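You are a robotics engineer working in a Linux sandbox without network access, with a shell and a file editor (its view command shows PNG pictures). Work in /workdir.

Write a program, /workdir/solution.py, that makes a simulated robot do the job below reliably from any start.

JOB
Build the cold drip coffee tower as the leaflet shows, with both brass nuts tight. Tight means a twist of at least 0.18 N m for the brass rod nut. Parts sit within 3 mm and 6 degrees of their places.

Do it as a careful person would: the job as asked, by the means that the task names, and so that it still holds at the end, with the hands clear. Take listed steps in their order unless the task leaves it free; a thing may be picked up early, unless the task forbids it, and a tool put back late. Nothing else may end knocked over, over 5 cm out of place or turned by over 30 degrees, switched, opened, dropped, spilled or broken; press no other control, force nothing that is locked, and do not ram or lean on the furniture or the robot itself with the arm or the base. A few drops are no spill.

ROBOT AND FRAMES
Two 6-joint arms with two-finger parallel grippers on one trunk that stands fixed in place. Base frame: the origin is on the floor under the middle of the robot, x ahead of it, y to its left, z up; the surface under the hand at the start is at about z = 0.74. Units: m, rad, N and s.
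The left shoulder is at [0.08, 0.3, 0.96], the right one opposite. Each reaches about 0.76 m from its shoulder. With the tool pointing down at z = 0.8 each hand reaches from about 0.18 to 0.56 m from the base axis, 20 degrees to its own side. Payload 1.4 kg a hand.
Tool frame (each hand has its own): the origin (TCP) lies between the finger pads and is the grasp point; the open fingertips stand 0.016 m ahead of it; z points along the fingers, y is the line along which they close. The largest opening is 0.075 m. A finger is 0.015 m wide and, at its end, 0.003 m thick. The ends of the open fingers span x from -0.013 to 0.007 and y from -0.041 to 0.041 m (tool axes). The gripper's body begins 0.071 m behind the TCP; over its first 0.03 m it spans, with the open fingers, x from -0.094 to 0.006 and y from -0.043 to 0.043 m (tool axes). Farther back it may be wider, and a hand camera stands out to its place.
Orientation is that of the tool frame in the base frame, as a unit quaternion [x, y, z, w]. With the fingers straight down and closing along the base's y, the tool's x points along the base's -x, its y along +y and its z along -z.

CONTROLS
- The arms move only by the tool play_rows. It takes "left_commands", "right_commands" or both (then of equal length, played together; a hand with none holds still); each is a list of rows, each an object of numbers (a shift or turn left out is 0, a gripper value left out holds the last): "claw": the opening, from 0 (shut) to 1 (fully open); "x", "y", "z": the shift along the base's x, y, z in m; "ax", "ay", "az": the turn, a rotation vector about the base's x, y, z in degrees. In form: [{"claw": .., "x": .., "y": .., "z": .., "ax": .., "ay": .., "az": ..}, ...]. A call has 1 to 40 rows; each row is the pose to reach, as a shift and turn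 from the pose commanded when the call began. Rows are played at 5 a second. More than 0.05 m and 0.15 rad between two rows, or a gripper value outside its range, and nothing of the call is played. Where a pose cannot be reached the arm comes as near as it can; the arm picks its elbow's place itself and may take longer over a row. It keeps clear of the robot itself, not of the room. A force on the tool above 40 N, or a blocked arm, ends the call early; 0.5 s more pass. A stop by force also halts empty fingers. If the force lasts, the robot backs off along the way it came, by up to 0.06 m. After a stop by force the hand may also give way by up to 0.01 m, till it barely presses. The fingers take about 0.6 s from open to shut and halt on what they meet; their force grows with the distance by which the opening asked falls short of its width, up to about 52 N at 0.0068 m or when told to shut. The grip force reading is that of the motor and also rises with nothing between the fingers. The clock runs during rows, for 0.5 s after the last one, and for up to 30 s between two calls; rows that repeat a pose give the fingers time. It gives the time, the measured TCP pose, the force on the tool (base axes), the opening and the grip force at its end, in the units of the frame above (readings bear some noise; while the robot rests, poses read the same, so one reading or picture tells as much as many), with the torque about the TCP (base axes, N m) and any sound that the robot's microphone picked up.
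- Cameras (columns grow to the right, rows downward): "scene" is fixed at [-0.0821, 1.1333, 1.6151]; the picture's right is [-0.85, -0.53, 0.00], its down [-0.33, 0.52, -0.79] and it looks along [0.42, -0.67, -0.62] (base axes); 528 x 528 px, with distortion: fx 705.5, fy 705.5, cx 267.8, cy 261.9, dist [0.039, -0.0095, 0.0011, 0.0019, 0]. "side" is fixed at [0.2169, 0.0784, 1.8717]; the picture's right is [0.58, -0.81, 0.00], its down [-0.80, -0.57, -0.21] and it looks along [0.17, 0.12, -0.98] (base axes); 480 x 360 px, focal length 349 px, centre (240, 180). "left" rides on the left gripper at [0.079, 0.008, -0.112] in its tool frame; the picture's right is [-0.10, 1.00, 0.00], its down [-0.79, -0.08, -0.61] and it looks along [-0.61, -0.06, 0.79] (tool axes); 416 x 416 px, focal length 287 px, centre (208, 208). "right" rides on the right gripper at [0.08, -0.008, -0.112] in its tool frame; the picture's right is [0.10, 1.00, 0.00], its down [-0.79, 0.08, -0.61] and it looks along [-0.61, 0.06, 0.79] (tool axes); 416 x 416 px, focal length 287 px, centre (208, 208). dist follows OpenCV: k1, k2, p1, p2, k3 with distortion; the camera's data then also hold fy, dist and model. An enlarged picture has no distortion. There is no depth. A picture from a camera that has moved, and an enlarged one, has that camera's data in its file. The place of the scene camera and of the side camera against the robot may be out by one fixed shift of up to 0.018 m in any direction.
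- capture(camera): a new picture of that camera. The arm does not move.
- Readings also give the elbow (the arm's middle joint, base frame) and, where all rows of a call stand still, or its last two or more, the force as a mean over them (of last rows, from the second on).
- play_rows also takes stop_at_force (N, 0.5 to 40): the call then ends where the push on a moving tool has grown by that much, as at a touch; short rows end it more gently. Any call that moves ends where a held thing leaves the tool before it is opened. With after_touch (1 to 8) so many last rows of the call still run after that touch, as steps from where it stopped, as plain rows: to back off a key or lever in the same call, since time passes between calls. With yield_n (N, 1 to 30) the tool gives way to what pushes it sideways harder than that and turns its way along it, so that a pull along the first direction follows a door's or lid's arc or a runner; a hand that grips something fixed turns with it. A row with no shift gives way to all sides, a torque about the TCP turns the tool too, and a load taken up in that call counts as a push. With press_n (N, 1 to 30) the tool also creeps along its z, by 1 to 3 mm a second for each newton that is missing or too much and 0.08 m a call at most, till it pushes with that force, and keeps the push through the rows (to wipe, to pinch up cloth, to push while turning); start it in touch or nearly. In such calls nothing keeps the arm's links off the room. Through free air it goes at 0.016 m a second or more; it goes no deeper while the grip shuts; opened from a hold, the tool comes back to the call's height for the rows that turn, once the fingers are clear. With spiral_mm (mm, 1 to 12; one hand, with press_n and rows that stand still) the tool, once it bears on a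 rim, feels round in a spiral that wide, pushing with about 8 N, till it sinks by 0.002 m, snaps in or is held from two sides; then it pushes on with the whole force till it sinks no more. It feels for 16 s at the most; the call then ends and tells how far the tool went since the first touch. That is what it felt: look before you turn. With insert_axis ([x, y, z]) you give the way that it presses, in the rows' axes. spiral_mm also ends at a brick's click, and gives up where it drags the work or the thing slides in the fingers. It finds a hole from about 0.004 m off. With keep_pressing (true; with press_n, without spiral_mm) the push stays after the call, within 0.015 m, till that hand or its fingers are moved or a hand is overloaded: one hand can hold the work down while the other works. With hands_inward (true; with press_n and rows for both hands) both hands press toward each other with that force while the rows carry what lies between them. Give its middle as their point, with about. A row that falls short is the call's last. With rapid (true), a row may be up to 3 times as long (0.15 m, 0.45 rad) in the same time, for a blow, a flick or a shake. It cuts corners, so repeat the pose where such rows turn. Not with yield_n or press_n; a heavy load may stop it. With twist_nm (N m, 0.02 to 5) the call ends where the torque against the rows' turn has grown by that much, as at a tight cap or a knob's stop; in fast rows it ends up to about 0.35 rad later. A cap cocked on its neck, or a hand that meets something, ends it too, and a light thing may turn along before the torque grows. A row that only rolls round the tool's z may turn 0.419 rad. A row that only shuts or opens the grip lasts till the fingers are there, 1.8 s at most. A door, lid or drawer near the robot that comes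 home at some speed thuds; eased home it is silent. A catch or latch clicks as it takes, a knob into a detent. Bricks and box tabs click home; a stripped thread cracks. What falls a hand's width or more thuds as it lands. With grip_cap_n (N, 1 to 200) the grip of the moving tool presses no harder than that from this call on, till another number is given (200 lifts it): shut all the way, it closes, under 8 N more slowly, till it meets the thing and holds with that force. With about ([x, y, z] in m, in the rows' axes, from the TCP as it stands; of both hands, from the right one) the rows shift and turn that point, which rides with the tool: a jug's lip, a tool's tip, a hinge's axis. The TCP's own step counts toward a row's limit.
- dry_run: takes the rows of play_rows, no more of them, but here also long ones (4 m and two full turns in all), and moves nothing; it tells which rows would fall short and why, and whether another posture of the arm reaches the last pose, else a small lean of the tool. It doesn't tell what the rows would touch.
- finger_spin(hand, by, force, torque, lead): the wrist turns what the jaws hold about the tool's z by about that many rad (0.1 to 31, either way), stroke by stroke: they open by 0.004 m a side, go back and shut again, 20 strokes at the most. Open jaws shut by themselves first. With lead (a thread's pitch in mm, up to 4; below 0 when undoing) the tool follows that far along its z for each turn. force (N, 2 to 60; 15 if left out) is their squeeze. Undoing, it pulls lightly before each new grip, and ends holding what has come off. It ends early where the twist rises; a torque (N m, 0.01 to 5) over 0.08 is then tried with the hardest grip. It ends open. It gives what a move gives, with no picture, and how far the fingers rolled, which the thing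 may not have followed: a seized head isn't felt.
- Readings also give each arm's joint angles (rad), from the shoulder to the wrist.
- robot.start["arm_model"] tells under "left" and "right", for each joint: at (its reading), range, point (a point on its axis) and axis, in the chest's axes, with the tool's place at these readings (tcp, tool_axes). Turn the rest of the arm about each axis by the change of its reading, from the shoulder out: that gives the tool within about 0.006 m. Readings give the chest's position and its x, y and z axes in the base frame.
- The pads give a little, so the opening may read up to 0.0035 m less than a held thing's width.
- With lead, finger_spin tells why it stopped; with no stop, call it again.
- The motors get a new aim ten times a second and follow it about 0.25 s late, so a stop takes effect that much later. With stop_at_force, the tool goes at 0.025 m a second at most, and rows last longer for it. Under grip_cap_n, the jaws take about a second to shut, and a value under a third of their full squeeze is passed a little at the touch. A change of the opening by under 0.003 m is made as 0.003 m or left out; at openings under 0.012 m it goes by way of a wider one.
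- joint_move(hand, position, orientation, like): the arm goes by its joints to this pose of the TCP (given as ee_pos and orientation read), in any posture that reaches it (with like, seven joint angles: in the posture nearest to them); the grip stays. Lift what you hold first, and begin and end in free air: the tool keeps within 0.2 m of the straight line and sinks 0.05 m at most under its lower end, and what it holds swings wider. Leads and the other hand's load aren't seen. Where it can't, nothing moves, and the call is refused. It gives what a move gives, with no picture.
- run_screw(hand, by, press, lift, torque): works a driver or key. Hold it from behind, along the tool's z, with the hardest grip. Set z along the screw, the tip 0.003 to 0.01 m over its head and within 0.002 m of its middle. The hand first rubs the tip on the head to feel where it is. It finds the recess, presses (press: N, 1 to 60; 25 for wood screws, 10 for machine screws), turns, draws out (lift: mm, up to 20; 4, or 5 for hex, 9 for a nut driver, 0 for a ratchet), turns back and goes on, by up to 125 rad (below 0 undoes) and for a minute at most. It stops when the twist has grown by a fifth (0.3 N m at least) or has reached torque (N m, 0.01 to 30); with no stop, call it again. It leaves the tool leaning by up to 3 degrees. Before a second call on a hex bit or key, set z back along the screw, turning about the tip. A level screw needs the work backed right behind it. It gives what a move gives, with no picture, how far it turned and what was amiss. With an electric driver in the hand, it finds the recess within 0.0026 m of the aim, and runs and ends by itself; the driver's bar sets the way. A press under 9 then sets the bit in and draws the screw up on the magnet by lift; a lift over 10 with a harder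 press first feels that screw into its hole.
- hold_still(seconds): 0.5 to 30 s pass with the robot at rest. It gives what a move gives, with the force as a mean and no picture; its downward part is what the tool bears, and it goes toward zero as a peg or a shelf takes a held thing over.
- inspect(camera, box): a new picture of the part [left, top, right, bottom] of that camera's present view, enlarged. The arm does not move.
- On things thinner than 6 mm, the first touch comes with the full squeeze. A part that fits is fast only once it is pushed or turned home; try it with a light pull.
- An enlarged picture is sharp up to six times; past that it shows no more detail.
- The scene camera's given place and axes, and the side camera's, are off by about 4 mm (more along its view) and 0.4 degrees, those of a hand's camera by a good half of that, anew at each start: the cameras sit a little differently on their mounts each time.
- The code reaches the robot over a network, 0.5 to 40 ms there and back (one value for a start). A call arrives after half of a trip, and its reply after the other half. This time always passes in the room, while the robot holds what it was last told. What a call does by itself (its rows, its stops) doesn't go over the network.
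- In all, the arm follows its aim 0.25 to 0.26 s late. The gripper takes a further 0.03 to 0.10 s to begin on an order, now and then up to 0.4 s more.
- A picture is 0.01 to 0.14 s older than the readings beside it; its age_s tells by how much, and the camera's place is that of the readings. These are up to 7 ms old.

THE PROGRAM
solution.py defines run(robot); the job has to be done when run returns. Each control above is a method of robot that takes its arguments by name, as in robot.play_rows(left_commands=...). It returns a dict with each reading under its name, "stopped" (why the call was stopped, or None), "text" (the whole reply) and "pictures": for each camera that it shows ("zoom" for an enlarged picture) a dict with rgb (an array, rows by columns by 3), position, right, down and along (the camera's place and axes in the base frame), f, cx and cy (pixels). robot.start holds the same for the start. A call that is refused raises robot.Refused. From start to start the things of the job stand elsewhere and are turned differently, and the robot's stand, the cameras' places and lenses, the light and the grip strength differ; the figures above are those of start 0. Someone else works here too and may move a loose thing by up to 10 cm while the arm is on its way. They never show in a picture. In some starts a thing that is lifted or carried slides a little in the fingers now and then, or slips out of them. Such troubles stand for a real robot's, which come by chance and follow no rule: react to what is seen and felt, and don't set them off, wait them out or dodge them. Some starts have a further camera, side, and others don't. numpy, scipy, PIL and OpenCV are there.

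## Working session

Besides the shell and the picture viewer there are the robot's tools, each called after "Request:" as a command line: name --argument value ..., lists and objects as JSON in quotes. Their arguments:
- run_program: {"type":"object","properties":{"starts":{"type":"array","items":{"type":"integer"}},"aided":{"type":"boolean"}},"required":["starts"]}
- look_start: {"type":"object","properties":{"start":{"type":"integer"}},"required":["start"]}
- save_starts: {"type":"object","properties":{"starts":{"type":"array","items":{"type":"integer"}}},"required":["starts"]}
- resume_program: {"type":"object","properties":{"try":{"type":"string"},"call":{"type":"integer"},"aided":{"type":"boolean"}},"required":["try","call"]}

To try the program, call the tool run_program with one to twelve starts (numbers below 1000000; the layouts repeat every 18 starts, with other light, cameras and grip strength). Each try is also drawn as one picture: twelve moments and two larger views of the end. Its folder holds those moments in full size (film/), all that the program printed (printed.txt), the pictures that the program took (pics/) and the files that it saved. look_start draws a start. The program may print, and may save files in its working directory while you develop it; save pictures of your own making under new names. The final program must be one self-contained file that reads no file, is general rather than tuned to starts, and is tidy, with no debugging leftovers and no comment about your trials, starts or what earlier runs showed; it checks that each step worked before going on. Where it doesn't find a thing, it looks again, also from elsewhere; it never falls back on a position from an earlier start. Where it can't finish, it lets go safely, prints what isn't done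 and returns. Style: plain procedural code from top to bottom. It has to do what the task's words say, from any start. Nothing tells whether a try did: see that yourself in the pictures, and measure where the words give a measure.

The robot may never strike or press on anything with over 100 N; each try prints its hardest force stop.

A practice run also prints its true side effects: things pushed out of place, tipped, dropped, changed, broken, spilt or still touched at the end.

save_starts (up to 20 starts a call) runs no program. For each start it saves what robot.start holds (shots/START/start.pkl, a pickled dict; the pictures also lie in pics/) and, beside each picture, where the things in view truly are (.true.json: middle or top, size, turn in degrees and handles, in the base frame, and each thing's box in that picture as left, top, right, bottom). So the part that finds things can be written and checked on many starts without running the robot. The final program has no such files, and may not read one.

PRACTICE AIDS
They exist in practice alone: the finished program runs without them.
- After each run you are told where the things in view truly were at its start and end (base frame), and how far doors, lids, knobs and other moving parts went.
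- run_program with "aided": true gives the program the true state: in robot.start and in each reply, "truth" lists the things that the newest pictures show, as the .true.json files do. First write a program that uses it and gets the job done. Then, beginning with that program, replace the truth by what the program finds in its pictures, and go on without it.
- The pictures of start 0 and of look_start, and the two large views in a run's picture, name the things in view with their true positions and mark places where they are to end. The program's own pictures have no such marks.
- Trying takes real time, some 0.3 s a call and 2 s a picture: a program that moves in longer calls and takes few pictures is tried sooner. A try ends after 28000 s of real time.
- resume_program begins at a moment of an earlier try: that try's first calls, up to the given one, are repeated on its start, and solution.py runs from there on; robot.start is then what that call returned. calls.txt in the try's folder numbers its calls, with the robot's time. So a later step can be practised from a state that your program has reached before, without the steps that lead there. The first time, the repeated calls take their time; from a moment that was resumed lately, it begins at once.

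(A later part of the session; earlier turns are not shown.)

View /tmp/m.png

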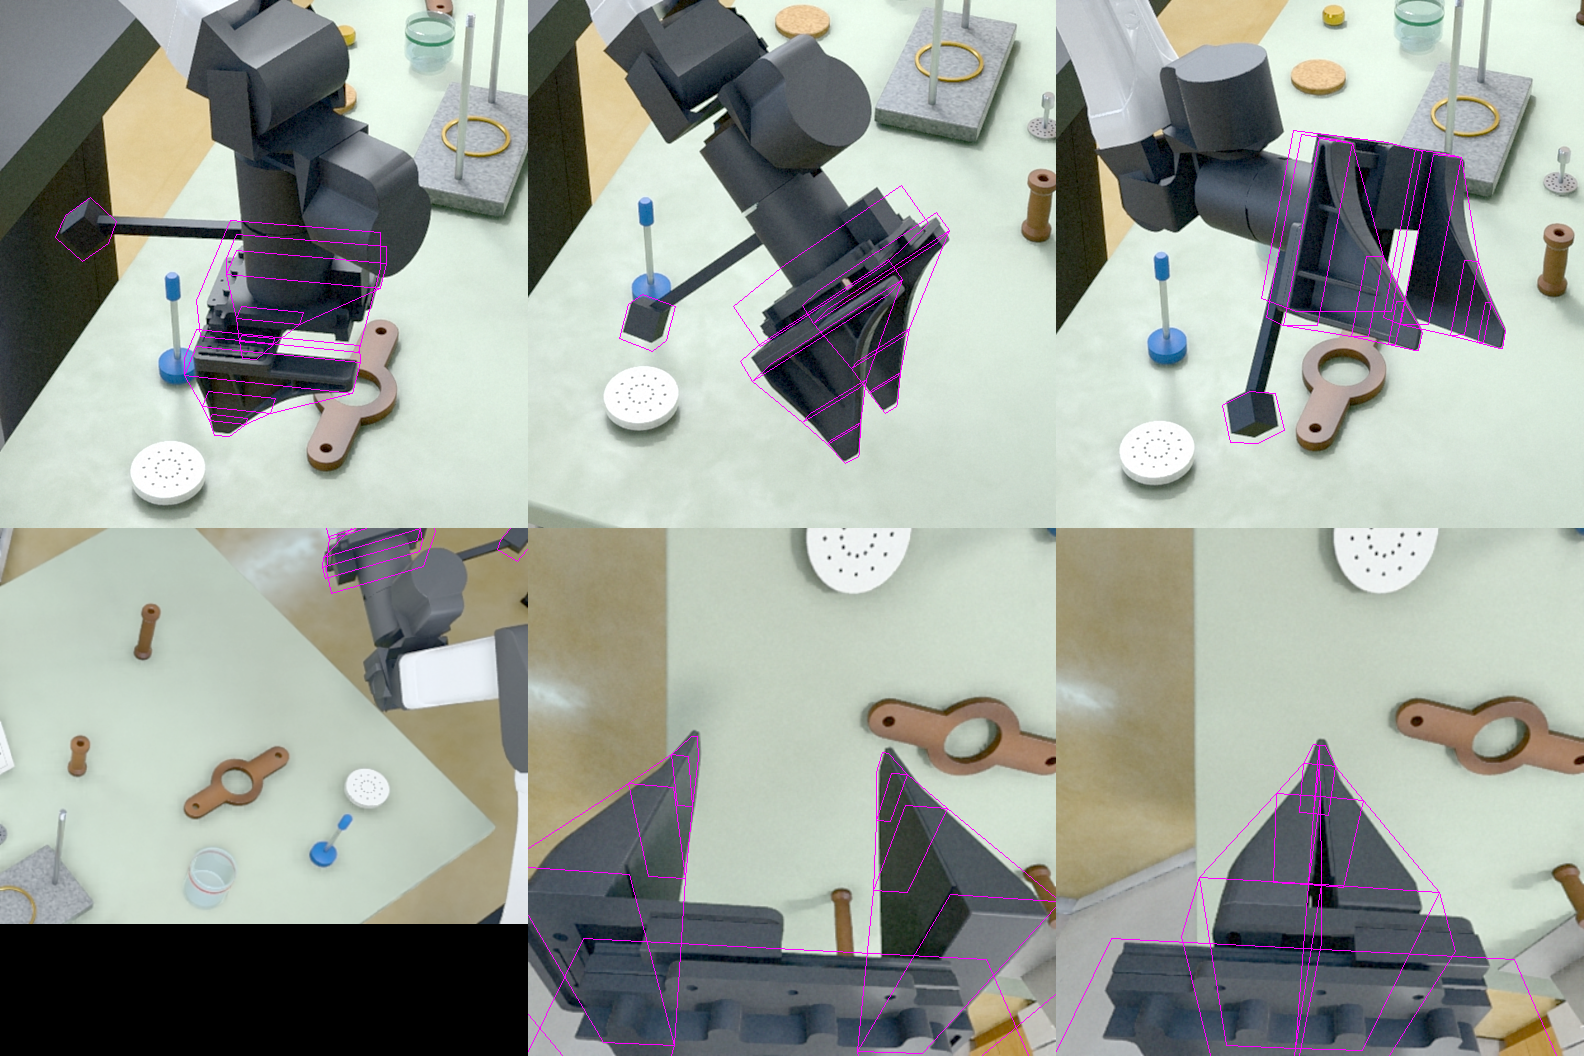

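```bash
cd /workdir; ls -la . src tools dev runs; wc -l src/*
```

```text
.:
total 48
drwxr-xr-x  9 agent agent 4096 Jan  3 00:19 .
drwxr-xr-x 22 root  root  4096 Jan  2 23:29 ..
drwxr-xr-x  2 agent agent 4096 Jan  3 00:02 dev
drwxr-xr-x  2 agent agent 4096 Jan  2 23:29 pics
drwxr-xr-x 11 agent agent 4096 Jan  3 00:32 runs
drwxr-xr-x 20 agent agent 4096 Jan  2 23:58 shots
-rw-r--r--  1 agent agent 4319 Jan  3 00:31 solution.py
drwxr-xr-x  2 agent agent 4096 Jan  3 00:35 src
drwxr-xr-x  3 agent agent 4096 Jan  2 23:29 start0
drwxr-xr-x  2 agent agent 4096 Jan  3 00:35 tools

dev:
total 12
drwxr-xr-x 2 agent agent 4096 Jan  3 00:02 .
drwxr-xr-x 9 agent agent 4096 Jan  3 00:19 ..
-rw-r--r-- 1 agent agent 2681 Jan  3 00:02 kin0.py

runs:
total 44
drwxr-xr-x 11 agent agent 4096 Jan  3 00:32 .
drwxr-xr-x  9 agent agent 4096 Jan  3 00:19 ..
drwxr-xr-x  4 agent agent 4096 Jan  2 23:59 002_start0
drwxr-xr-x  4 agent agent 4096 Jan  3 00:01 003_start7
drwxr-xr-x  4 agent agent 4096 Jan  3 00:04 004_start7
drwxr-xr-x  4 agent agent 4096 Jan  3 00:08 005_start12
drwxr-xr-x  4 agent agent 4096 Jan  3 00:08 005_start7
drwxr-xr-x  4 agent agent 4096 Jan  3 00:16 006_start13
drwxr-xr-x  4 agent agent 4096 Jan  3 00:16 006_start3
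drwxr-xr-x  4 agent agent 4096 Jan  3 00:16 006_start7
drwxr-xr-x  4 agent agent 4096 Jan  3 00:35 007_start13

src:
total 44
drwxr-xr-x 2 agent agent  4096 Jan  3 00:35 .
drwxr-xr-x 9 agent agent  4096 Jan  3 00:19 ..
-rw-r--r-- 1 agent agent  1518 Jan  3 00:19 10_head.py
-rw-r--r-- 1 agent agent  4882 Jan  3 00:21 20_shapes.py
-rw-r--r-- 1 agent agent 16194 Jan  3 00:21 30_vision.py
-rw-r--r-- 1 agent agent  5956 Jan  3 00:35 40_arm.py

tools:
total 32
drwxr-xr-x 2 agent agent 4096 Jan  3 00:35 .
drwxr-xr-x 9 agent agent 4096 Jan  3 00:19 ..
-rw-r--r-- 1 agent agent  701 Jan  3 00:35 cal006.py
-rw-r--r-- 1 agent agent 1573 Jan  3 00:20 dbg.py
-rw-r--r-- 1 agent agent  747 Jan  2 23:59 mont.py
-rw-r--r-- 1 agent agent  990 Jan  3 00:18 rect.py
-rw-r--r-- 1 agent agent 2942 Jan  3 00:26 shapefit.py
-rw-r--r-- 1 agent agent  566 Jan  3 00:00 truth.py
   72 src/10_head.py
   98 src/20_shapes.py
  311 src/30_vision.py
  132 src/40_arm.py
  613 total
```

```bash
cd /workdir; cat src/10_head.py src/20_shapes.py src/30_vision.py
```

```text
"""Builds the cold drip coffee tower with two soft, loosely calibrated arms."""
import cv2
import numpy as np
from scipy.spatial.transform import Rotation

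HANDS = ("left", "right")
SIDE = {"left": 1, "right": -1}
OTHER = {"left": "right", "right": "left"}
TABLE = 0.74
MM = 0.001
DEG = np.pi / 180
UP = np.array([0.0, 0.0, 1.0])


# ---------------------------------------------------------------- rigid poses

def turn(vector):
    return cv2.Rodrigues(np.asarray(vector, float))[0]


def turn_vector(R):
    return Rotation.from_matrix(R).as_rotvec()


def unit(v):
    return v / (np.linalg.norm(v, axis=-1, keepdims=True) + 1e-12)


def wrap(angle, period=2 * np.pi):
    return (angle + period / 2) % period - period / 2


def pose(R, p):
    T = np.eye(4)
    T[:3, :3] = R
    T[:3, 3] = p
    return T


def upright(x, y, z=TABLE, yaw=0.0):
    return pose(turn(UP * yaw), [x, y, z])


def inverse(T):
    return pose(T[:3, :3].T, -T[:3, :3].T @ T[:3, 3])


def apply(T, points):
    return np.asarray(points) @ T[:3, :3].T + T[:3, 3]


def shifted(T, shift):
    return pose(T[:3, :3], T[:3, 3] + shift)


def twisted(T, twist):
    """The pose shifted by twist[:3] and turned about its own origin by twist[3:]."""
    return pose(turn(twist[3:]) @ T[:3, :3], T[:3, 3] + twist[:3])


def twist_between(A, B):
    return np.r_[B[:3, 3] - A[:3, 3], turn_vector(B[:3, :3] @ A[:3, :3].T)]


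def yaw_of(T):
    return np.arctan2(T[1, 0], T[0, 0])


def lean_of(T):
    return np.arccos(np.clip(T[2, 2], -1, 1))


# ---------------------------------------------------------------- shapes of the things
# A shape is a list of edge samples (point, the normals of its two faces, material) and a list
# of solids (a box cut to a hollow cylinder) that tell what hides what. Sizes are in mm.

WOOD, CORK, BRASS, BLUE, RED, GREEN, GREY, STEEL, GLASS = range(9)
ROD_X = 70 * MM
ROD_TOP = 200 * MM
PLATE = 18 * MM


def lathe(profile, material, x=0.0):
    """A turned piece from its closed, anticlockwise (radius, height) profile."""
    points = np.array(profile, float)
    steps = np.roll(points, -1, 0) - points
    normals = unit(np.c_[steps[:, 1], -steps[:, 0]])
    facets = 72 if points[:, 0].max() > 20 else 36
    angles = np.arange(facets) * 2 * np.pi / facets
    half = np.pi / facets

    def swept(rz, lag=0.0):
        return np.c_[rz[0] * np.cos(angles + lag), rz[0] * np.sin(angles + lag), np.full(facets, rz[1])]

    edges, solids = [], []
    for i, (point, step) in enumerate(zip(points, steps)):
        if point[0] > 0 and normals[i - 1] @ step < 0:
            ring = np.c_[swept(point), swept(normals[i - 1]), swept(normals[i])]
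            edges.append(ring[::1 if point[0] > 8 else 3])
        radius = min(point[0], point[0] + step[0])
        if radius > 0:
            count = int(abs(step[1]) / 2.5)
            for k in range(count):
                edges.append(np.c_[swept(point + step * (k + 0.5) / count),
                                   swept(normals[i], -half), swept(normals[i], half)])
            if step[1] > 0:
                solids.append([x - radius, -radius, point[1], x + radius, radius, point[1] + step[1],
                               x, points[:, 0].min(), radius])
    edges = np.vstack(edges)
    edges[:, 0] += x
    return edges, np.array(solids), material


def block(low, high, material, axes=(0, 1, 2), bore=(0.0, 0.0)):
    """A box with its edges along the given axes, and an upright bore (x, radius)."""
    corners = np.array([low, high], float)
    edges = []
    for a in axes:
        b, c = (a + 1) % 3, (a + 2) % 3
        for along in np.arange(low[a] + 3, high[a] - 2, max(3.0, (high[a] - low[a]) / 60)):
            for i, j in ((0, 0), (0, 1), (1, 0), (1, 1)):
                row = np.zeros(9)
                row[[a, b, c, 3 + b, 6 + c]] = along, corners[i, b], corners[j, c], 2 * i - 1, 2 * j - 1
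                edges.append(row)
    return np.array(edges), np.array([[*low, *high, *bore, 1000.0]]), material


def tube(inner, outer, low, high, material, x=0.0):
    return lathe([(inner, low), (outer, low), (outer, high), (inner, high)], material, x)


def spindle(h):
    return lathe([(4.6, 0), (13, 0), (13, 7), (9.3, 11), (10.2, h / 2), (9.3, h - 11), (13, h - 7), (13, h),
                  (4.6, h)], WOOD)


def knob(low, high, material, radius=6.0, x=0.0):
    return lathe([(0, low), (radius, low), (radius, high - radius / 2), (0.6 * radius, high), (0, high)], material, x)


def shape(radius, height, *pieces):
    edges = np.vstack([p[0] for p in pieces])
    return {"radius": radius * MM, "height": height * MM,
            "points": edges[:, :3] * MM, "face_a": edges[:, 3:6], "face_b": edges[:, 6:9],
            "material": np.concatenate([np.full(len(p[0]), p[2]) for p in pieces]),
            "solids": np.vstack([p[1] for p in pieces]) * MM,
            "solid_material": np.concatenate([np.full(len(p[1]), p[2]) for p in pieces])}


SHAPES = {
    "base": shape(107, ROD_TOP / MM, block((-95, -50, 0), (95, 50, PLATE / MM), GREY),
                  lathe([(30, 18), (34, 18), (34, 21), (31, 21), (30, 20)], BRASS),
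                  knob(18, ROD_TOP / MM, STEEL, 4.0, 70), knob(18, ROD_TOP / MM, STEEL, 4.0, -70)),
    "mat": shape(29, 9, tube(0, 29, 0, 9, CORK)),
    "beaker": shape(28, 65, tube(28, 28.3, 48, 53, RED), tube(0, 28, 0, 65, GLASS)),
    "long": shape(13, 88, spindle(88)),
    "short": shape(13, 62, spindle(62)),
    "yoke": shape(85, 10, tube(21, 34, 0, 10, WOOD), tube(4.7, 15, 0, 10, WOOD, 70), tube(4.7, 15, 0, 10, WOOD, -70),
                  block((27, -15, 0), (70, 15, 10), WOOD, (0,), (70, 4.7)),
                  block((-70, -15, 0), (-27, 15, 10), WOOD, (0,), (-70, 4.7))),
    "cup": shape(27, 56, tube(27, 27.3, 39, 44, GREEN), tube(0, 27, 14, 56, GLASS), tube(0, 20, 0, 14, GLASS)),
    "sieve": shape(16, 43, tube(0, 16, 0, 3, GREY), tube(0, 2.4, 3, 29, STEEL), knob(29, 43, STEEL)),
    "spreader": shape(28, 14, tube(0, 28, 5, 14, GREY), tube(0, 23, 0, 5, GREY)),
    "nut": shape(13, 16, lathe([(0, 0), (11.5, 0), (13, 2), (13, 13), (10.5, 16), (0, 16)], BRASS)),
    "flask": shape(28, 86, tube(28, 28.3, 69, 74, BLUE), tube(0, 28, 14, 86, GLASS), tube(0, 20, 0, 14, GLASS)),
    "valve": shape(16, 104, tube(0, 16, 0, 10, BLUE), tube(0, 3, 10, 84, STEEL), knob(84, 104, BLUE)),
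    "lid": shape(29, 15, tube(9, 29, 5, 15, WOOD), tube(9, 24, 0, 5, WOOD)),
}


# ---------------------------------------------------------------- pictures

TABLE_TINT = {}


def ramp(x, zero, one):
    return np.clip((x - zero) / (one - zero), 0, 1)


def project(view, points):
    local = (points - view["T"][:3, 3]) @ view["T"][:3, :3]
    return local[..., :2] / np.maximum(local[..., 2:], 0.01) * view["f"] + view["centre"]


def on_level(view, pixels, z):
    """Where the rays through these pixels reach the height z."""
    local = (np.asarray(pixels, float) - view["centre"]) / view["f"]
    rays = np.concatenate([local, np.ones_like(local[..., :1])], -1) @ view["T"][:3, :3].T
    return view["T"][:3, 3] + rays * (z - view["T"][2, 3]) / np.minimum(rays[..., 2:], -1e-3)


def sample(image, pixels, border=0.0):
    """Image values at a two-dimensional array of pixel places."""
    return cv2.remap(image, np.clip(pixels, -9, 9999).astype(np.float32), None, cv2.INTER_LINEAR, borderValue=border)


def tint_of(rgb):
    logs = np.log(cv2.GaussianBlur(rgb, (0, 0), 0.9) + 6)
    return logs[..., 0] - logs[..., 1], logs[..., 2] - logs[..., 1]


def table_tint(rgb):
    """The commonest tint among the bright, greenish pixels; it carries a camera's colour cast."""
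    a, b = tint_of(rgb.astype(np.float32))
    green = (a + b < -0.12) & (np.abs(a - b) < 0.25) & (rgb[..., 1] > 100) & (rgb[..., 1] < 245)
    tints = np.c_[a[green], b[green]]
    tint = np.median(tints, 0)
    for width in (0.06, 0.03, 0.02):
        tint = np.average(tints, 0, np.exp(-((tints - tint) ** 2).sum(1) / width ** 2) + 1e-9)
    return tint


def material_maps(rgb, tint):
    """How much each pixel looks like each material, judged against the table's tint."""
    a, b = tint_of(rgb)
    a, b = a - np.float32(tint[0]), b - np.float32(tint[1])
    light = rgb.max(2)
    warm = ramp(b - a, -0.1, -0.2)
    grey = ramp(a + b, 0.07, 0.15) * ramp(a, 0.3, 0.2) * ramp(a, -0.02, 0.03) * ramp(light, 30, 50)
    return {WOOD: ramp(a, 0.15, 0.27) * ramp(b - a, -0.01, -0.07) * ramp(b + 1.6 * a, -0.4, -0.2),
            CORK: ramp(a, 0.12, 0.24) * warm * ramp(b, -0.08, -0.18) * ramp(light, 50, 80),
            BRASS: ramp(a, 0.03, 0.12) * ramp(b + 1.3 * a, -0.05, -0.25),
            BLUE: ramp(b - a, 0.2, 0.42) * ramp(b, 0.12, 0.25) * ramp(light, 45, 75),
            RED: ramp(a, 0.1, 0.3) * ramp(b + 0.6 * a, -0.05, 0.08),
            GREEN: ramp(a, -0.05, -0.16) * ramp(b + 0.3 * a, 0.07, 0.0) * ramp(light, 40, 60),
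            GREY: grey,
            STEEL: ramp(a, 0.35, 0.2) * ramp(np.abs(b - a), 0.4, 0.25) * ramp(light, 30, 50),
            GLASS: ramp(b - a, 0.03, 0.07) * ramp(a, 0.05, 0.02) * ramp(light, 70, 100)}


def make_view(picture, camera):
    rgb = picture["rgb"].astype(np.float32)
    f, centre = picture["f"], np.array([picture["cx"], picture["cy"]]) - 0.5
    axes = Rotation.from_matrix(np.c_[picture["right"], picture["down"], picture["along"]]).as_matrix()
    clear = np.zeros(rgb.shape[:2], np.uint8)
    clear[3:-3, 3:-3] = 1
    return {"camera": camera, "T": pose(axes, picture["position"]), "f": f, "centre": centre, "clear": clear,
            "rgb": cv2.GaussianBlur(rgb, (0, 0), 0.7), "maps": material_maps(rgb, TABLE_TINT[camera])}


def join_tiles(tiles, whole, times):
    """One large picture from the enlarged tiles of a camera's view."""
    size = (whole["rgb"].shape[1] * times, whole["rgb"].shape[0] * times)
    joined = dict(whole, f=whole["f"] * times, cx=whole["cx"] * times, cy=whole["cy"] * times)
    total, weight = np.zeros((size[1], size[0], 3), np.float32), np.zeros((size[1], size[0], 1), np.float32)
    coarse = cv2.resize(whole["rgb"], size).astype(np.float32)
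    for tile in tiles:
        k = joined["f"] / tile["f"]
        move = np.array([[k, 0, joined["cx"] - 0.5 - k * (tile["cx"] - 0.5)],
                         [0, k, joined["cy"] - 0.5 - k * (tile["cy"] - 0.5)]])
        rgb = cv2.warpAffine(tile["rgb"], move, size, borderMode=cv2.BORDER_REPLICATE)
        inside = cv2.dilate(cv2.warpAffine(np.ones(tile["rgb"].shape[:2], np.uint8), move, size), np.ones((3, 3))) > 0
        total[inside] += rgb[inside] * np.median((coarse[inside][::50] + 1) / (rgb[inside][::50] + 1.0))
        weight[inside] += 1
    joined["rgb"] = np.where(weight > 0, total / np.maximum(weight, 1), coarse)
    return joined


# ---------------------------------------------------------------- outlines and their fit

def crossed(thing, eye, points, material):
    """Which sight lines from the eye through the points meet the thing: in front of
    the point, or anywhere in a piece of the same material, where no edge would show."""
    form = SHAPES[thing["kind"]]
    back = inverse(thing["T"])
    origin = apply(back, eye)
    rays = apply(back, points) - origin + 1e-9
    middle = UP * form["height"] / 2 - origin
    miss = middle @ middle - (rays @ middle) ** 2 / (rays ** 2).sum(1)
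    near = np.flatnonzero(miss < form["radius"] ** 2 + form["height"] ** 2 / 4)
    result = np.zeros(len(points), bool)
    if len(near):
        solids, ray = form["solids"], rays[near, None, :]
        one, two = (solids[:, :3] - origin) / ray, (solids[:, 3:6] - origin) / ray
        enter, leave = np.minimum(one, two).max(2), np.maximum(one, two).min(2)
        leave = np.where(form["solid_material"] == material[near, None], leave,
                         np.minimum(leave, form["solid_material"] != GLASS))
        x, y, dx, dy = origin[0] - solids[:, 6], origin[1], ray[..., 0], ray[..., 1]
        closest = np.clip(-(x * dx + y * dy) / (dx ** 2 + dy ** 2), enter, leave)
        least, first, last = (np.hypot(x + t * dx, y + t * dy) for t in (closest, enter, leave))
        result[near] = ((enter < leave) & (least < solids[:, 8]) & (np.maximum(first, last) > solids[:, 7])).any(1)
    return result


def outline(view, thing, others=()):
    """The points of the thing's outline that the view can see, their outward normals and materials."""
    form, eye = SHAPES[thing["kind"]], view["T"][:3, 3]
    sight = apply(inverse(thing["T"]), eye) - form["points"]
    a, b = (sight * form["face_a"]).sum(1), (sight * form["face_b"]).sum(1)
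    rim = a * b < 0
    normals = unit(np.abs(b[rim, None]) * form["face_a"][rim] + np.abs(a[rim, None]) * form["face_b"][rim])
    points, normals, material = apply(thing["T"], form["points"][rim]), normals @ thing["T"][:3, :3].T, form["material"][rim]
    seen = np.ones(len(points), bool)
    for other in [thing] + [o for o in others if o is not thing]:
        seen &= ~crossed(other, eye, points + normals * 0.7 * MM, material)
    return points[seen], normals[seen], material[seen]


def by_material(view, material, pixels):
    """Each row of pixel places looked up in the map of its own material."""
    values = np.zeros(pixels.shape[:2], np.float32)
    for m in np.unique(material):
        values[material == m] = sample(view["maps"][m], pixels[material == m])
    return values


def contrast(view, edge, shifts, depth):
    """For each shift of an outline: how many of its points have their material just inside
    and something else just outside, and how many lie in the clear part of the view."""
    points, normals, material = (part[edge[2] != STEEL] for part in edge)
    if len(points) == 0:
        return np.zeros(len(shifts)), np.zeros(len(shifts))
    thin = np.isin(material, (RED, GREEN, BLUE, BRASS))[:, None]
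    places = project(view, points[:, None] + shifts)
    outward = (project(view, points + normals * MM) - project(view, points))[:, None] / MM
    clear = sample(view["clear"], places)
    inside = by_material(view, material, places - outward * np.where(thin, 1.5 * MM, depth)[:, None])
    outside = by_material(view, material, places + outward * depth)
    return (np.maximum(inside - outside, 0) * clear).sum(0), clear.sum(0)


def find_edges(view, edge, reach):
    """Seeks each outline point's edge along its normal, up to reach pixels away."""
    points, normals, material = edge
    places = project(view, points)
    clear = sample(view["clear"], places[None])[0] > 0 if len(points) else np.zeros(0, bool)
    if not clear.any():
        return None
    points, normals, material, places = points[clear], normals[clear], material[clear], places[clear]
    outward = unit(project(view, points + normals * 1e-4) - places)
    steps = np.arange(-reach - 4, reach + 5)
    line = places[:, None] + steps[:, None] * outward[:, None]
    beside = 1.5 * outward[:, None, ::-1] * [1, -1]
    colour = sum(sample(view["rgb"], line + k * beside) for k in (-1, 0, 1)) / 3
    slope = np.linalg.norm(colour[:, 4:-2] - colour[:, 2:-4], axis=2) / 2
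    member = by_material(view, material, line)
    inside = np.maximum(member[:, 1:-7], (member[:, 2:-6] + member[:, 3:-5]) / 2)
    outside = np.minimum(member[:, 7:-1], member[:, 8:])
    change = np.where(material[:, None] == STEEL, 0.6 * inside, inside - outside * np.where(material == GREY, 0.7, 1)[:, None])
    peak = (slope[:, 1:-1] >= slope[:, :-2]) & (slope[:, 1:-1] > slope[:, 2:]) & (slope[:, 1:-1] > 3) & (change > 0.25)
    score = peak * sample(view["clear"], line[:, 4:-4]) * change * np.sqrt(slope[:, 1:-1])
    best = (score / (1 + (steps[4:-4] / reach) ** 2)).argmax(1)
    rows = np.arange(len(best))
    before, top, after = (slope[rows, best + k] for k in range(3))
    offset = best - reach + 0.5 * (after - before) / np.maximum(2 * top - before - after, 1e-3)
    found = score[rows, best] > 0
    return {"points": points[found], "outward": outward[found], "material": material[found], "asked": len(points),
            "offset": offset[found], "pixels": (places + offset[:, None] * outward)[found]}


def edge_equations(view, thing, match, scale):
    """Robust normal equations for the twists of the thing and of the camera."""
    points = apply(thing["T"], match["local"])
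    R, eye = view["T"][:3, :3], view["T"][:3, 3]
    local = (points - eye) @ R
    outward = match["outward"]
    error = ((match["pixels"] - project(view, points)) * outward).sum(1)
    pull = np.c_[outward, -(outward * local[:, :2]).sum(1) / local[:, 2]] @ R.T * view["f"] / local[:, 2:]
    J = np.c_[pull, np.cross(points - thing["T"][:3, 3], pull), -pull, -np.cross(points - eye, pull)]
    noise = 1.5 ** 2 + (0.6 * MM * view["f"] / local[:, 2]) ** 2
    weight = 1 / (1 + (error / scale) ** 2) ** 2 / noise
    return (J.T * weight) @ J, (J.T * weight) @ error


def loosen(node, shift=(0, 0, 0), angle=(0, 0, 0), shared=None):
    """Lets a fit move a view or thing: by about shift (mm) and angle (degrees) on its own, and
    by shared = (name, basis), which maps unknowns that it has in common with others to its twist."""
    spread = np.r_[np.broadcast_to(shift, 3) * MM, np.broadcast_to(angle, 3) * DEG]
    return {"node": node, "home": node["T"].copy(), "own": np.diag(spread)[:, spread > 0], "shared": shared}


def fit(views, things, loose, reaches, others=()):
    """Moves the loose views and things till the outlines lie on the pictures' edges.
    reaches: how far (mm) each round seeks the edges. Returns the shared unknowns."""
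    size, shared, links = 0, {}, {}
    for item in loose:
        index, basis = np.arange(size, size + item["own"].shape[1]), item["own"]
        size += len(index)
        if item["shared"]:
            name, common = item["shared"]
            if name not in shared:
                shared[name] = np.arange(size, size + common.shape[1])
                size += common.shape[1]
            index, basis = np.r_[index, shared[name]], np.c_[basis, common]
        links[id(item["node"])] = index, basis
    fixed = np.zeros(0, int), np.zeros((6, 0))
    H, g = np.eye(size), np.zeros(size)
    for item in loose:
        index, basis = links[id(item["node"])]
        H[np.ix_(index, index)] += 1e10 * basis.T @ basis
        g[index] += 1e10 * basis.T @ twist_between(item["home"], item["node"]["T"])
    x = np.linalg.solve(H, g)
    for reach in reaches:
        matches = []
        for view in views:
            for thing in things:
                if in_sight(view, thing):
                    pixels = max(2, int(round(reach * pixels_per_mm(view, thing))))
                    match = find_edges(view, outline(view, thing, list(things) + list(others)), pixels)
                    if match and len(match["points"]) > 3:
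                        match["local"] = apply(inverse(thing["T"]), match["points"])
                        matches.append((view, thing, match, pixels))
        for share in (1.0, 0.6, 0.45):
            H, g = np.eye(size), -x
            for view, thing, match, pixels in matches:
                (i, A), (j, B) = links.get(id(thing), fixed), links.get(id(view), fixed)
                basis = np.block([[A, np.zeros_like(B)], [np.zeros_like(A), B]])
                normal, gradient = edge_equations(view, thing, match, share * pixels)
                index = np.r_[i, j]
                H[np.ix_(index, index)] += basis.T @ normal @ basis
                g[index] += basis.T @ gradient
            x = x + np.linalg.solve(H, g)
            for item in loose:
                index, basis = links[id(item["node"])]
                item["node"]["T"] = twisted(item["home"], basis @ x[index])
    return {name: x[index] for name, index in shared.items()}


def middle_of(thing):
    return apply(thing["T"], UP * SHAPES[thing["kind"]]["height"] / 2)


def pixels_per_mm(view, thing):
    return view["f"] * MM / np.linalg.norm(middle_of(thing) - view["T"][:3, 3])


def in_sight(view, thing):
    corners = apply(thing["T"], SHAPES[thing["kind"]]["points"][::11])
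    return sample(view["clear"], project(view, corners)[None]).any()


def support(views, thing, others=()):
    """The share of the thing's visible outline that lies on an edge, and the number of such points."""
    good, asked = 0, 0
    for view in views:
        tolerance = max(1.2, 0.8 * pixels_per_mm(view, thing))
        match = in_sight(view, thing) and find_edges(view, outline(view, thing, others), int(2 * tolerance))
        if match:
            good += int((np.abs(match["offset"]) < tolerance).sum())
            asked += match["asked"]
    return good / max(asked, 1), good


def grid(reach, step, u=(1.0, 0, 0), v=(0, 1.0, 0)):
    """Shifts that cover a disc in the plane of u and v."""
    ticks = np.arange(-int(reach / step), int(reach / step) + 1) * step
    a, b = (t.ravel() for t in np.meshgrid(ticks, ticks))
    keep = np.hypot(a, b) <= reach * 1.05
    return a[keep, None] * np.array(u) + b[keep, None] * np.array(v)


def thinned(edge, count):
    return tuple(part[::max(1, len(part) // count)] for part in edge)


def aim_view(view, things, reach, rolls=(0,)):
    """Turns a camera by up to reach degrees, to where the things' outlines suit its picture best."""
    edges = [outline(view, thing, things) for thing in things]
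    points, normals, material = (np.concatenate(parts) for parts in zip(*edges))
    eye, R = view["T"][:3, 3], view["T"][:3, :3]
    margin = reach * DEG * view["f"]
    places = project(view, points)
    keep = (material != STEEL) & (places > -margin).all(1) & (places < np.array(view["clear"].shape[::-1]) + margin).all(1)
    if keep.sum() < 20:
        return
    points, normals, material = thinned((points[keep], normals[keep], material[keep]), 400)
    step = min(0.4, reach / 8) * DEG
    turns = np.vstack([grid(reach * DEG, step, R[:, 0], R[:, 1]) + R[:, 2] * roll * DEG for roll in rolls])
    scores = []
    for batch in np.array_split(turns, len(turns) // 1000 + 1):
        axes = (Rotation.from_rotvec(batch).as_matrix() @ R).astype(np.float32)
        sides = []
        for depth in (-2 * MM, 2.5 * MM):
            local = ((points + depth * normals - eye).astype(np.float32) @ axes).transpose(1, 0, 2)
            sides.append(local[..., :2] / np.maximum(local[..., 2:], 0.01) * view["f"] + view["centre"])
        change = np.maximum(by_material(view, material, sides[0]) - by_material(view, material, sides[1]), 0)
        scores.append(((change - 0.15) * sample(view["clear"], sides[0])).sum(0))
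    scores = np.concatenate(scores) - 5 * (np.linalg.norm(turns, axis=1) / (reach * DEG)) ** 2
    view["T"] = twisted(view["T"], np.r_[0, 0, 0, turns[scores.argmax()]])
```

```bash
cd /workdir; cat src/40_arm.py; cat tools/dbg.py; cat tools/truth.py; cat tools/cal006.py
```

```text
# ---------------------------------------------------------------- the arms' kinematics
# Angles: yaw, shoulder, elbow, wrist pitch, wrist yaw, roll. "links" are where the links truly
# stand; the motors' readings differ from them by calibrated offsets and by the gears' play.

UPPER_ARM = 0.264
FOREARM = np.array([-0.06, 0.0, 0.245])
WRIST = 0.074
TOOL = np.array([0.044, 0.0, 0.1663])
CHAIN = ((2, (0.02, 0, 0)), (1, (0, 0, UPPER_ARM)), (1, FOREARM), (1, (0, 0, WRIST)), (0, (0, 0, 0)), (2, TOOL))
JOINT_LOW = np.array([-2.3, -1.45, 0.33, -1.49, -1.45, -2.0])
JOINT_HIGH = np.array([2.3, 2.0, 2.9, 1.52, 1.45, 2.0])
PLAY = np.array([4.7, 1.1, 0.6, 1.0, 2.7, 1.7]) * 1e-3
# Likely sizes of the calibration's unknowns: joint offsets, twist of the arm's mount,
# twist of the camera on the hand, sag of three joints per metre of lever.
SPREAD = np.r_[0.02, 0.02, 0.02, 0.04, 0.04, 0.05, [0.005] * 3, 0.006, 0.02, 0.002,
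               [0.0025] * 3, [0.004] * 3, 0.02, 0.03, 0.06]
ARMS = {}


def chain(angles):
    """The frames at the six joints' far ends, from the shoulder; the last is the tool's."""
    angles = np.asarray(angles)
    T, frames = np.eye(4), []
    for i, (axis, link) in enumerate(CHAIN):
        a, b = (axis + 1) % 3, (axis + 2) % 3
        step = np.zeros(angles.shape[:-1] + (4, 4))
        step[..., 3, 3] = step[..., axis, axis] = 1
        step[..., a, a] = step[..., b, b] = np.cos(angles[..., i])
        step[..., b, a] = np.sin(angles[..., i])
        step[..., a, b] = -step[..., b, a]
        step[..., :3, 3] = step[..., :3, :3] @ np.array(link, float)
        T = T @ step
        frames.append(T)
    return np.stack(frames, -3)


def jacobian(frames, point):
    """The twist of a point on the tool for a unit turn of each joint."""
    axes = np.array([frames[i, :3, axis] for i, (axis, _) in enumerate(CHAIN)])
    pivots = np.array([apply(frames[i], -np.array(link)) for i, (_, link) in enumerate(CHAIN)])
    return np.vstack([np.cross(axes, point - pivots).T, axes.T])


def solve_joints(hand, tools):
    """Link angles for tool poses, and how far these stay inside the joints' ends (below 0: out of reach)."""
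    T = inverse(ARMS[hand]["mount"]) @ tools
    x, z = T[..., :3, 0], T[..., :3, 2]
    wrist = T[..., :3, 3] - T[..., :3, :3] @ TOOL
    yaw = np.arctan2(wrist[..., 1], wrist[..., 0])
    out = np.stack([np.cos(yaw), np.sin(yaw), 0 * yaw], -1)
    pitch = np.arctan2((z * out).sum(-1), z[..., 2]) % (2 * np.pi)
    swing = np.arcsin(np.clip((z * np.cross(out, UP)).sum(-1), -1, 1))
    swing_axis = out * np.cos(pitch)[..., None] - UP * np.sin(pitch)[..., None]
    roll = np.arctan2((np.cross(swing_axis, x) * z).sum(-1), (swing_axis * x).sum(-1))
    r = (wrist * out).sum(-1) - 0.02 - WRIST * np.sin(pitch)
    h = wrist[..., 2] - WRIST * np.cos(pitch)
    fore = np.linalg.norm(FOREARM)
    bend = np.arccos(np.clip((r * r + h * h - UPPER_ARM ** 2 - fore ** 2) / (2 * UPPER_ARM * fore), -1, 1))
    shoulder = np.arctan2(r, h) - np.arctan2(fore * np.sin(bend), UPPER_ARM + fore * np.cos(bend))
    elbow = bend - np.arctan2(FOREARM[0], FOREARM[2])
    angles = np.stack([yaw, shoulder, elbow, pitch - shoulder - elbow, swing, roll], -1)
    return angles, joint_room(hand, angles)


def joint_room(hand, links):
    motors = links - ARMS[hand]["calibration"][:6] * SPREAD[:6]
    return np.minimum(motors - JOINT_LOW, JOINT_HIGH - motors).min(-1)


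def levers(angles):
    """How far the hand's weight hangs out from the shoulder, elbow and wrist."""
    frames = chain(angles)
    return -jacobian(frames, apply(frames[5], [-0.044, 0, -0.15]))[2, 1:4]


def offsets(hand, angles):
    values = ARMS[hand]["calibration"] * SPREAD
    return values[:6] + np.r_[0, values[18:] * levers(angles), 0, 0]


def calibrate(hand, calibration):
    arm, values = ARMS[hand], calibration * SPREAD
    arm["calibration"] = calibration
    arm["mount"] = twisted(arm["given_mount"], values[6:12])
    arm["camera"] = twisted(arm["given_camera"], values[12:18])


def links_now(hand):
    return ARMS[hand]["gears"] + offsets(hand, ARMS[hand]["gears"])


def tool_at(hand, links):
    return ARMS[hand]["mount"] @ chain(links)[..., 5, :, :]


def tool_now(hand):
    return tool_at(hand, links_now(hand))


def camera_basis(hand, gears):
    """The hand camera's pose, and its twist for a unit change of each of the calibration's unknowns."""
    arm = ARMS[hand]
    frames = arm["mount"] @ chain(gears + offsets(hand, gears))
    camera = frames[5] @ arm["camera"]
    joints = jacobian(frames, camera[:3, 3])
    mount = np.eye(6)
    mount[:3, 3:] = np.cross(np.eye(3), camera[:3, 3] - arm["mount"][:3, 3]).T
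    return camera, np.c_[joints, mount, np.kron(np.eye(2), frames[5, :3, :3]), joints[:, 1:4] * levers(gears)] * SPREAD


def read_pose(reply, hand):
    return pose(Rotation.from_quat(reply[hand + "_orientation"]).as_matrix(), reply[hand + "_ee_pos"])


def read_motors(reply, hand):
    """The motors' angles, sharpened by the finer reading of the tool's position."""
    q, s = np.array(reply[hand + "_joint angles"]), -SIDE[hand]
    angles = np.array([s * q[0], q[1], q[3], q[4], s * (q[5] - np.pi / 2), s * q[6]])
    frames = ARMS[hand]["given_mount"] @ chain(angles)
    J = jacobian(frames, frames[5, :3, 3])[:3]
    return angles + J.T @ np.linalg.solve(J @ J.T + 0.02 * np.eye(3), reply[hand + "_ee_pos"] - frames[5, :3, 3])


def set_up_arm(start, hand):
    points, picture = np.array(start["arm_model"][hand]["point"]), start["pictures"][hand]
    shoulder = np.round(start["chest position"], 3) + [points[0, 0], points[0, 1], points[1, 2]]
    ARMS[hand] = arm = {"given_mount": pose(np.eye(3), shoulder), "held": None, "opening": start[hand + "_opening"],
                        "given_camera": inverse(read_pose(start, hand)) @ make_view(picture, hand)["T"]}
    arm["motors"] = arm["gears"] = arm["aim"] = read_motors(start, hand)
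    calibrate(hand, np.zeros(len(SPREAD)))


import sys,glob,pickle,time,json
sys.path.insert(0,'/workdir/tools')
for _f in sorted(glob.glob('/workdir/src/*.py')): exec(compile(open(_f).read(),_f,'exec'))
from truth import LAB
np.set_printoptions(precision=2,suppress=True,linewidth=220)
def draw(view,things,k=2,crop=None):
    I=cv2.resize(np.clip(view['rgb'],0,255).astype(np.uint8),None,fx=k,fy=k,interpolation=cv2.INTER_CUBIC)
    for t in things:
        e=outline(view,t,things)
        for p in project(view,e[0]):
            if abs(p).max()<5000: cv2.circle(I,tuple((((p+.5)*k-.5)*16).round().astype(int)),10,(255,0,255),-1,cv2.LINE_AA,4)
    c=cv2.resize(view['clear'],None,fx=k,fy=k,interpolation=0); I[cv2.morphologyEx(c,cv2.MORPH_GRADIENT,np.ones((2,2)))>0]=(255,255,0)
    return I
COL=np.array([(140,60,0),(255,170,80),(255,255,0),(0,0,255),(255,0,0),(0,255,0),(160,160,160),(0,0,0),(0,255,255)],np.float32)
def labels(view):
    S=np.stack([view['maps'][m]*w for m,w in zip(range(9),[.95,.9,1,1,.93,1,.9,0,.6])]); return (COL[S.argmax(0)]*S.max(0)[...,None]).astype(np.uint8)
def save(ims,cols,f='/tmp/m.png',size=None):
    if size: ims=[cv2.resize(i,(size,size*i.shape[0]//i.shape[1]),interpolation=cv2.INTER_AREA) for i in ims]
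    h=max(i.shape[0] for i in ims); w=max(i.shape[1] for i in ims)
    M=np.zeros((h*((len(ims)+cols-1)//cols),w*cols,3),np.uint8)
    for k,i in enumerate(ims): M[k//cols*h:k//cols*h+i.shape[0],k%cols*w:k%cols*w+i.shape[1]]=i
    cv2.imwrite(f,M[:,:,::-1])
def from_truth(T): return [dict(kind=LAB[t['name']],T=upright(*t['centre'][:2],TABLE,t['yaw']*DEG)) for t in T]
import json,glob
def truth(s):
    out={}
    for f in glob.glob(f'/workdir/shots/{s}/pics/*.true.json'):
        for t in json.load(open(f))['things']:
            out[(t['name'],tuple(t['centre']))]=t
    return list(out.values())
LAB={'cork mat':'mat','red banded beaker':'beaker','long wooden spindle':'long','short wooden spindle':'short','wooden yoke':'yoke','green banded grounds cup':'cup','blue banded water flask':'flask','steel stem sieve':'sieve','white drip spreader':'spreader','blue drip valve':'valve','wooden flask lid':'lid','brass rod nut':'nut'}
def cal006(s,h):
    OUT=pickle.load(open('/tmp/cal.pkl','rb')); O=[o for o in OUT[s,h][1][:25] if o['nt']>=5]
    for it in range(3):
        A=[];E=[]
        for o in O:
            mo=read_motors(o['r'],h); sg=-SIDE[h]; qc=o['qc']*[sg,1,1,1,sg,sg]-[0,0,0,0,sg*np.pi/2,0]
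            C,B=camera_basis(h,mo-PLAY*np.clip((qc-mo)/.012,-1,1)); e=twist_between(C,o['Tcam'])
            M=np.eye(6); M[:3,3:]=np.cross(np.eye(3),C[:3,:3]@[0,-.08,.3]).T; M=M/np.r_[[.7e-3]*3,[.002]*3][:,None]
            A.append(M@B);E.append(M@e)
        A=np.vstack(A);E=np.concatenate(E);x=ARMS[h]['calibration']
        calibrate(h,x+np.linalg.solve(A.T@A+np.eye(len(x)),A.T@E-x))
    return O,np.sqrt((E**2).mean())
```

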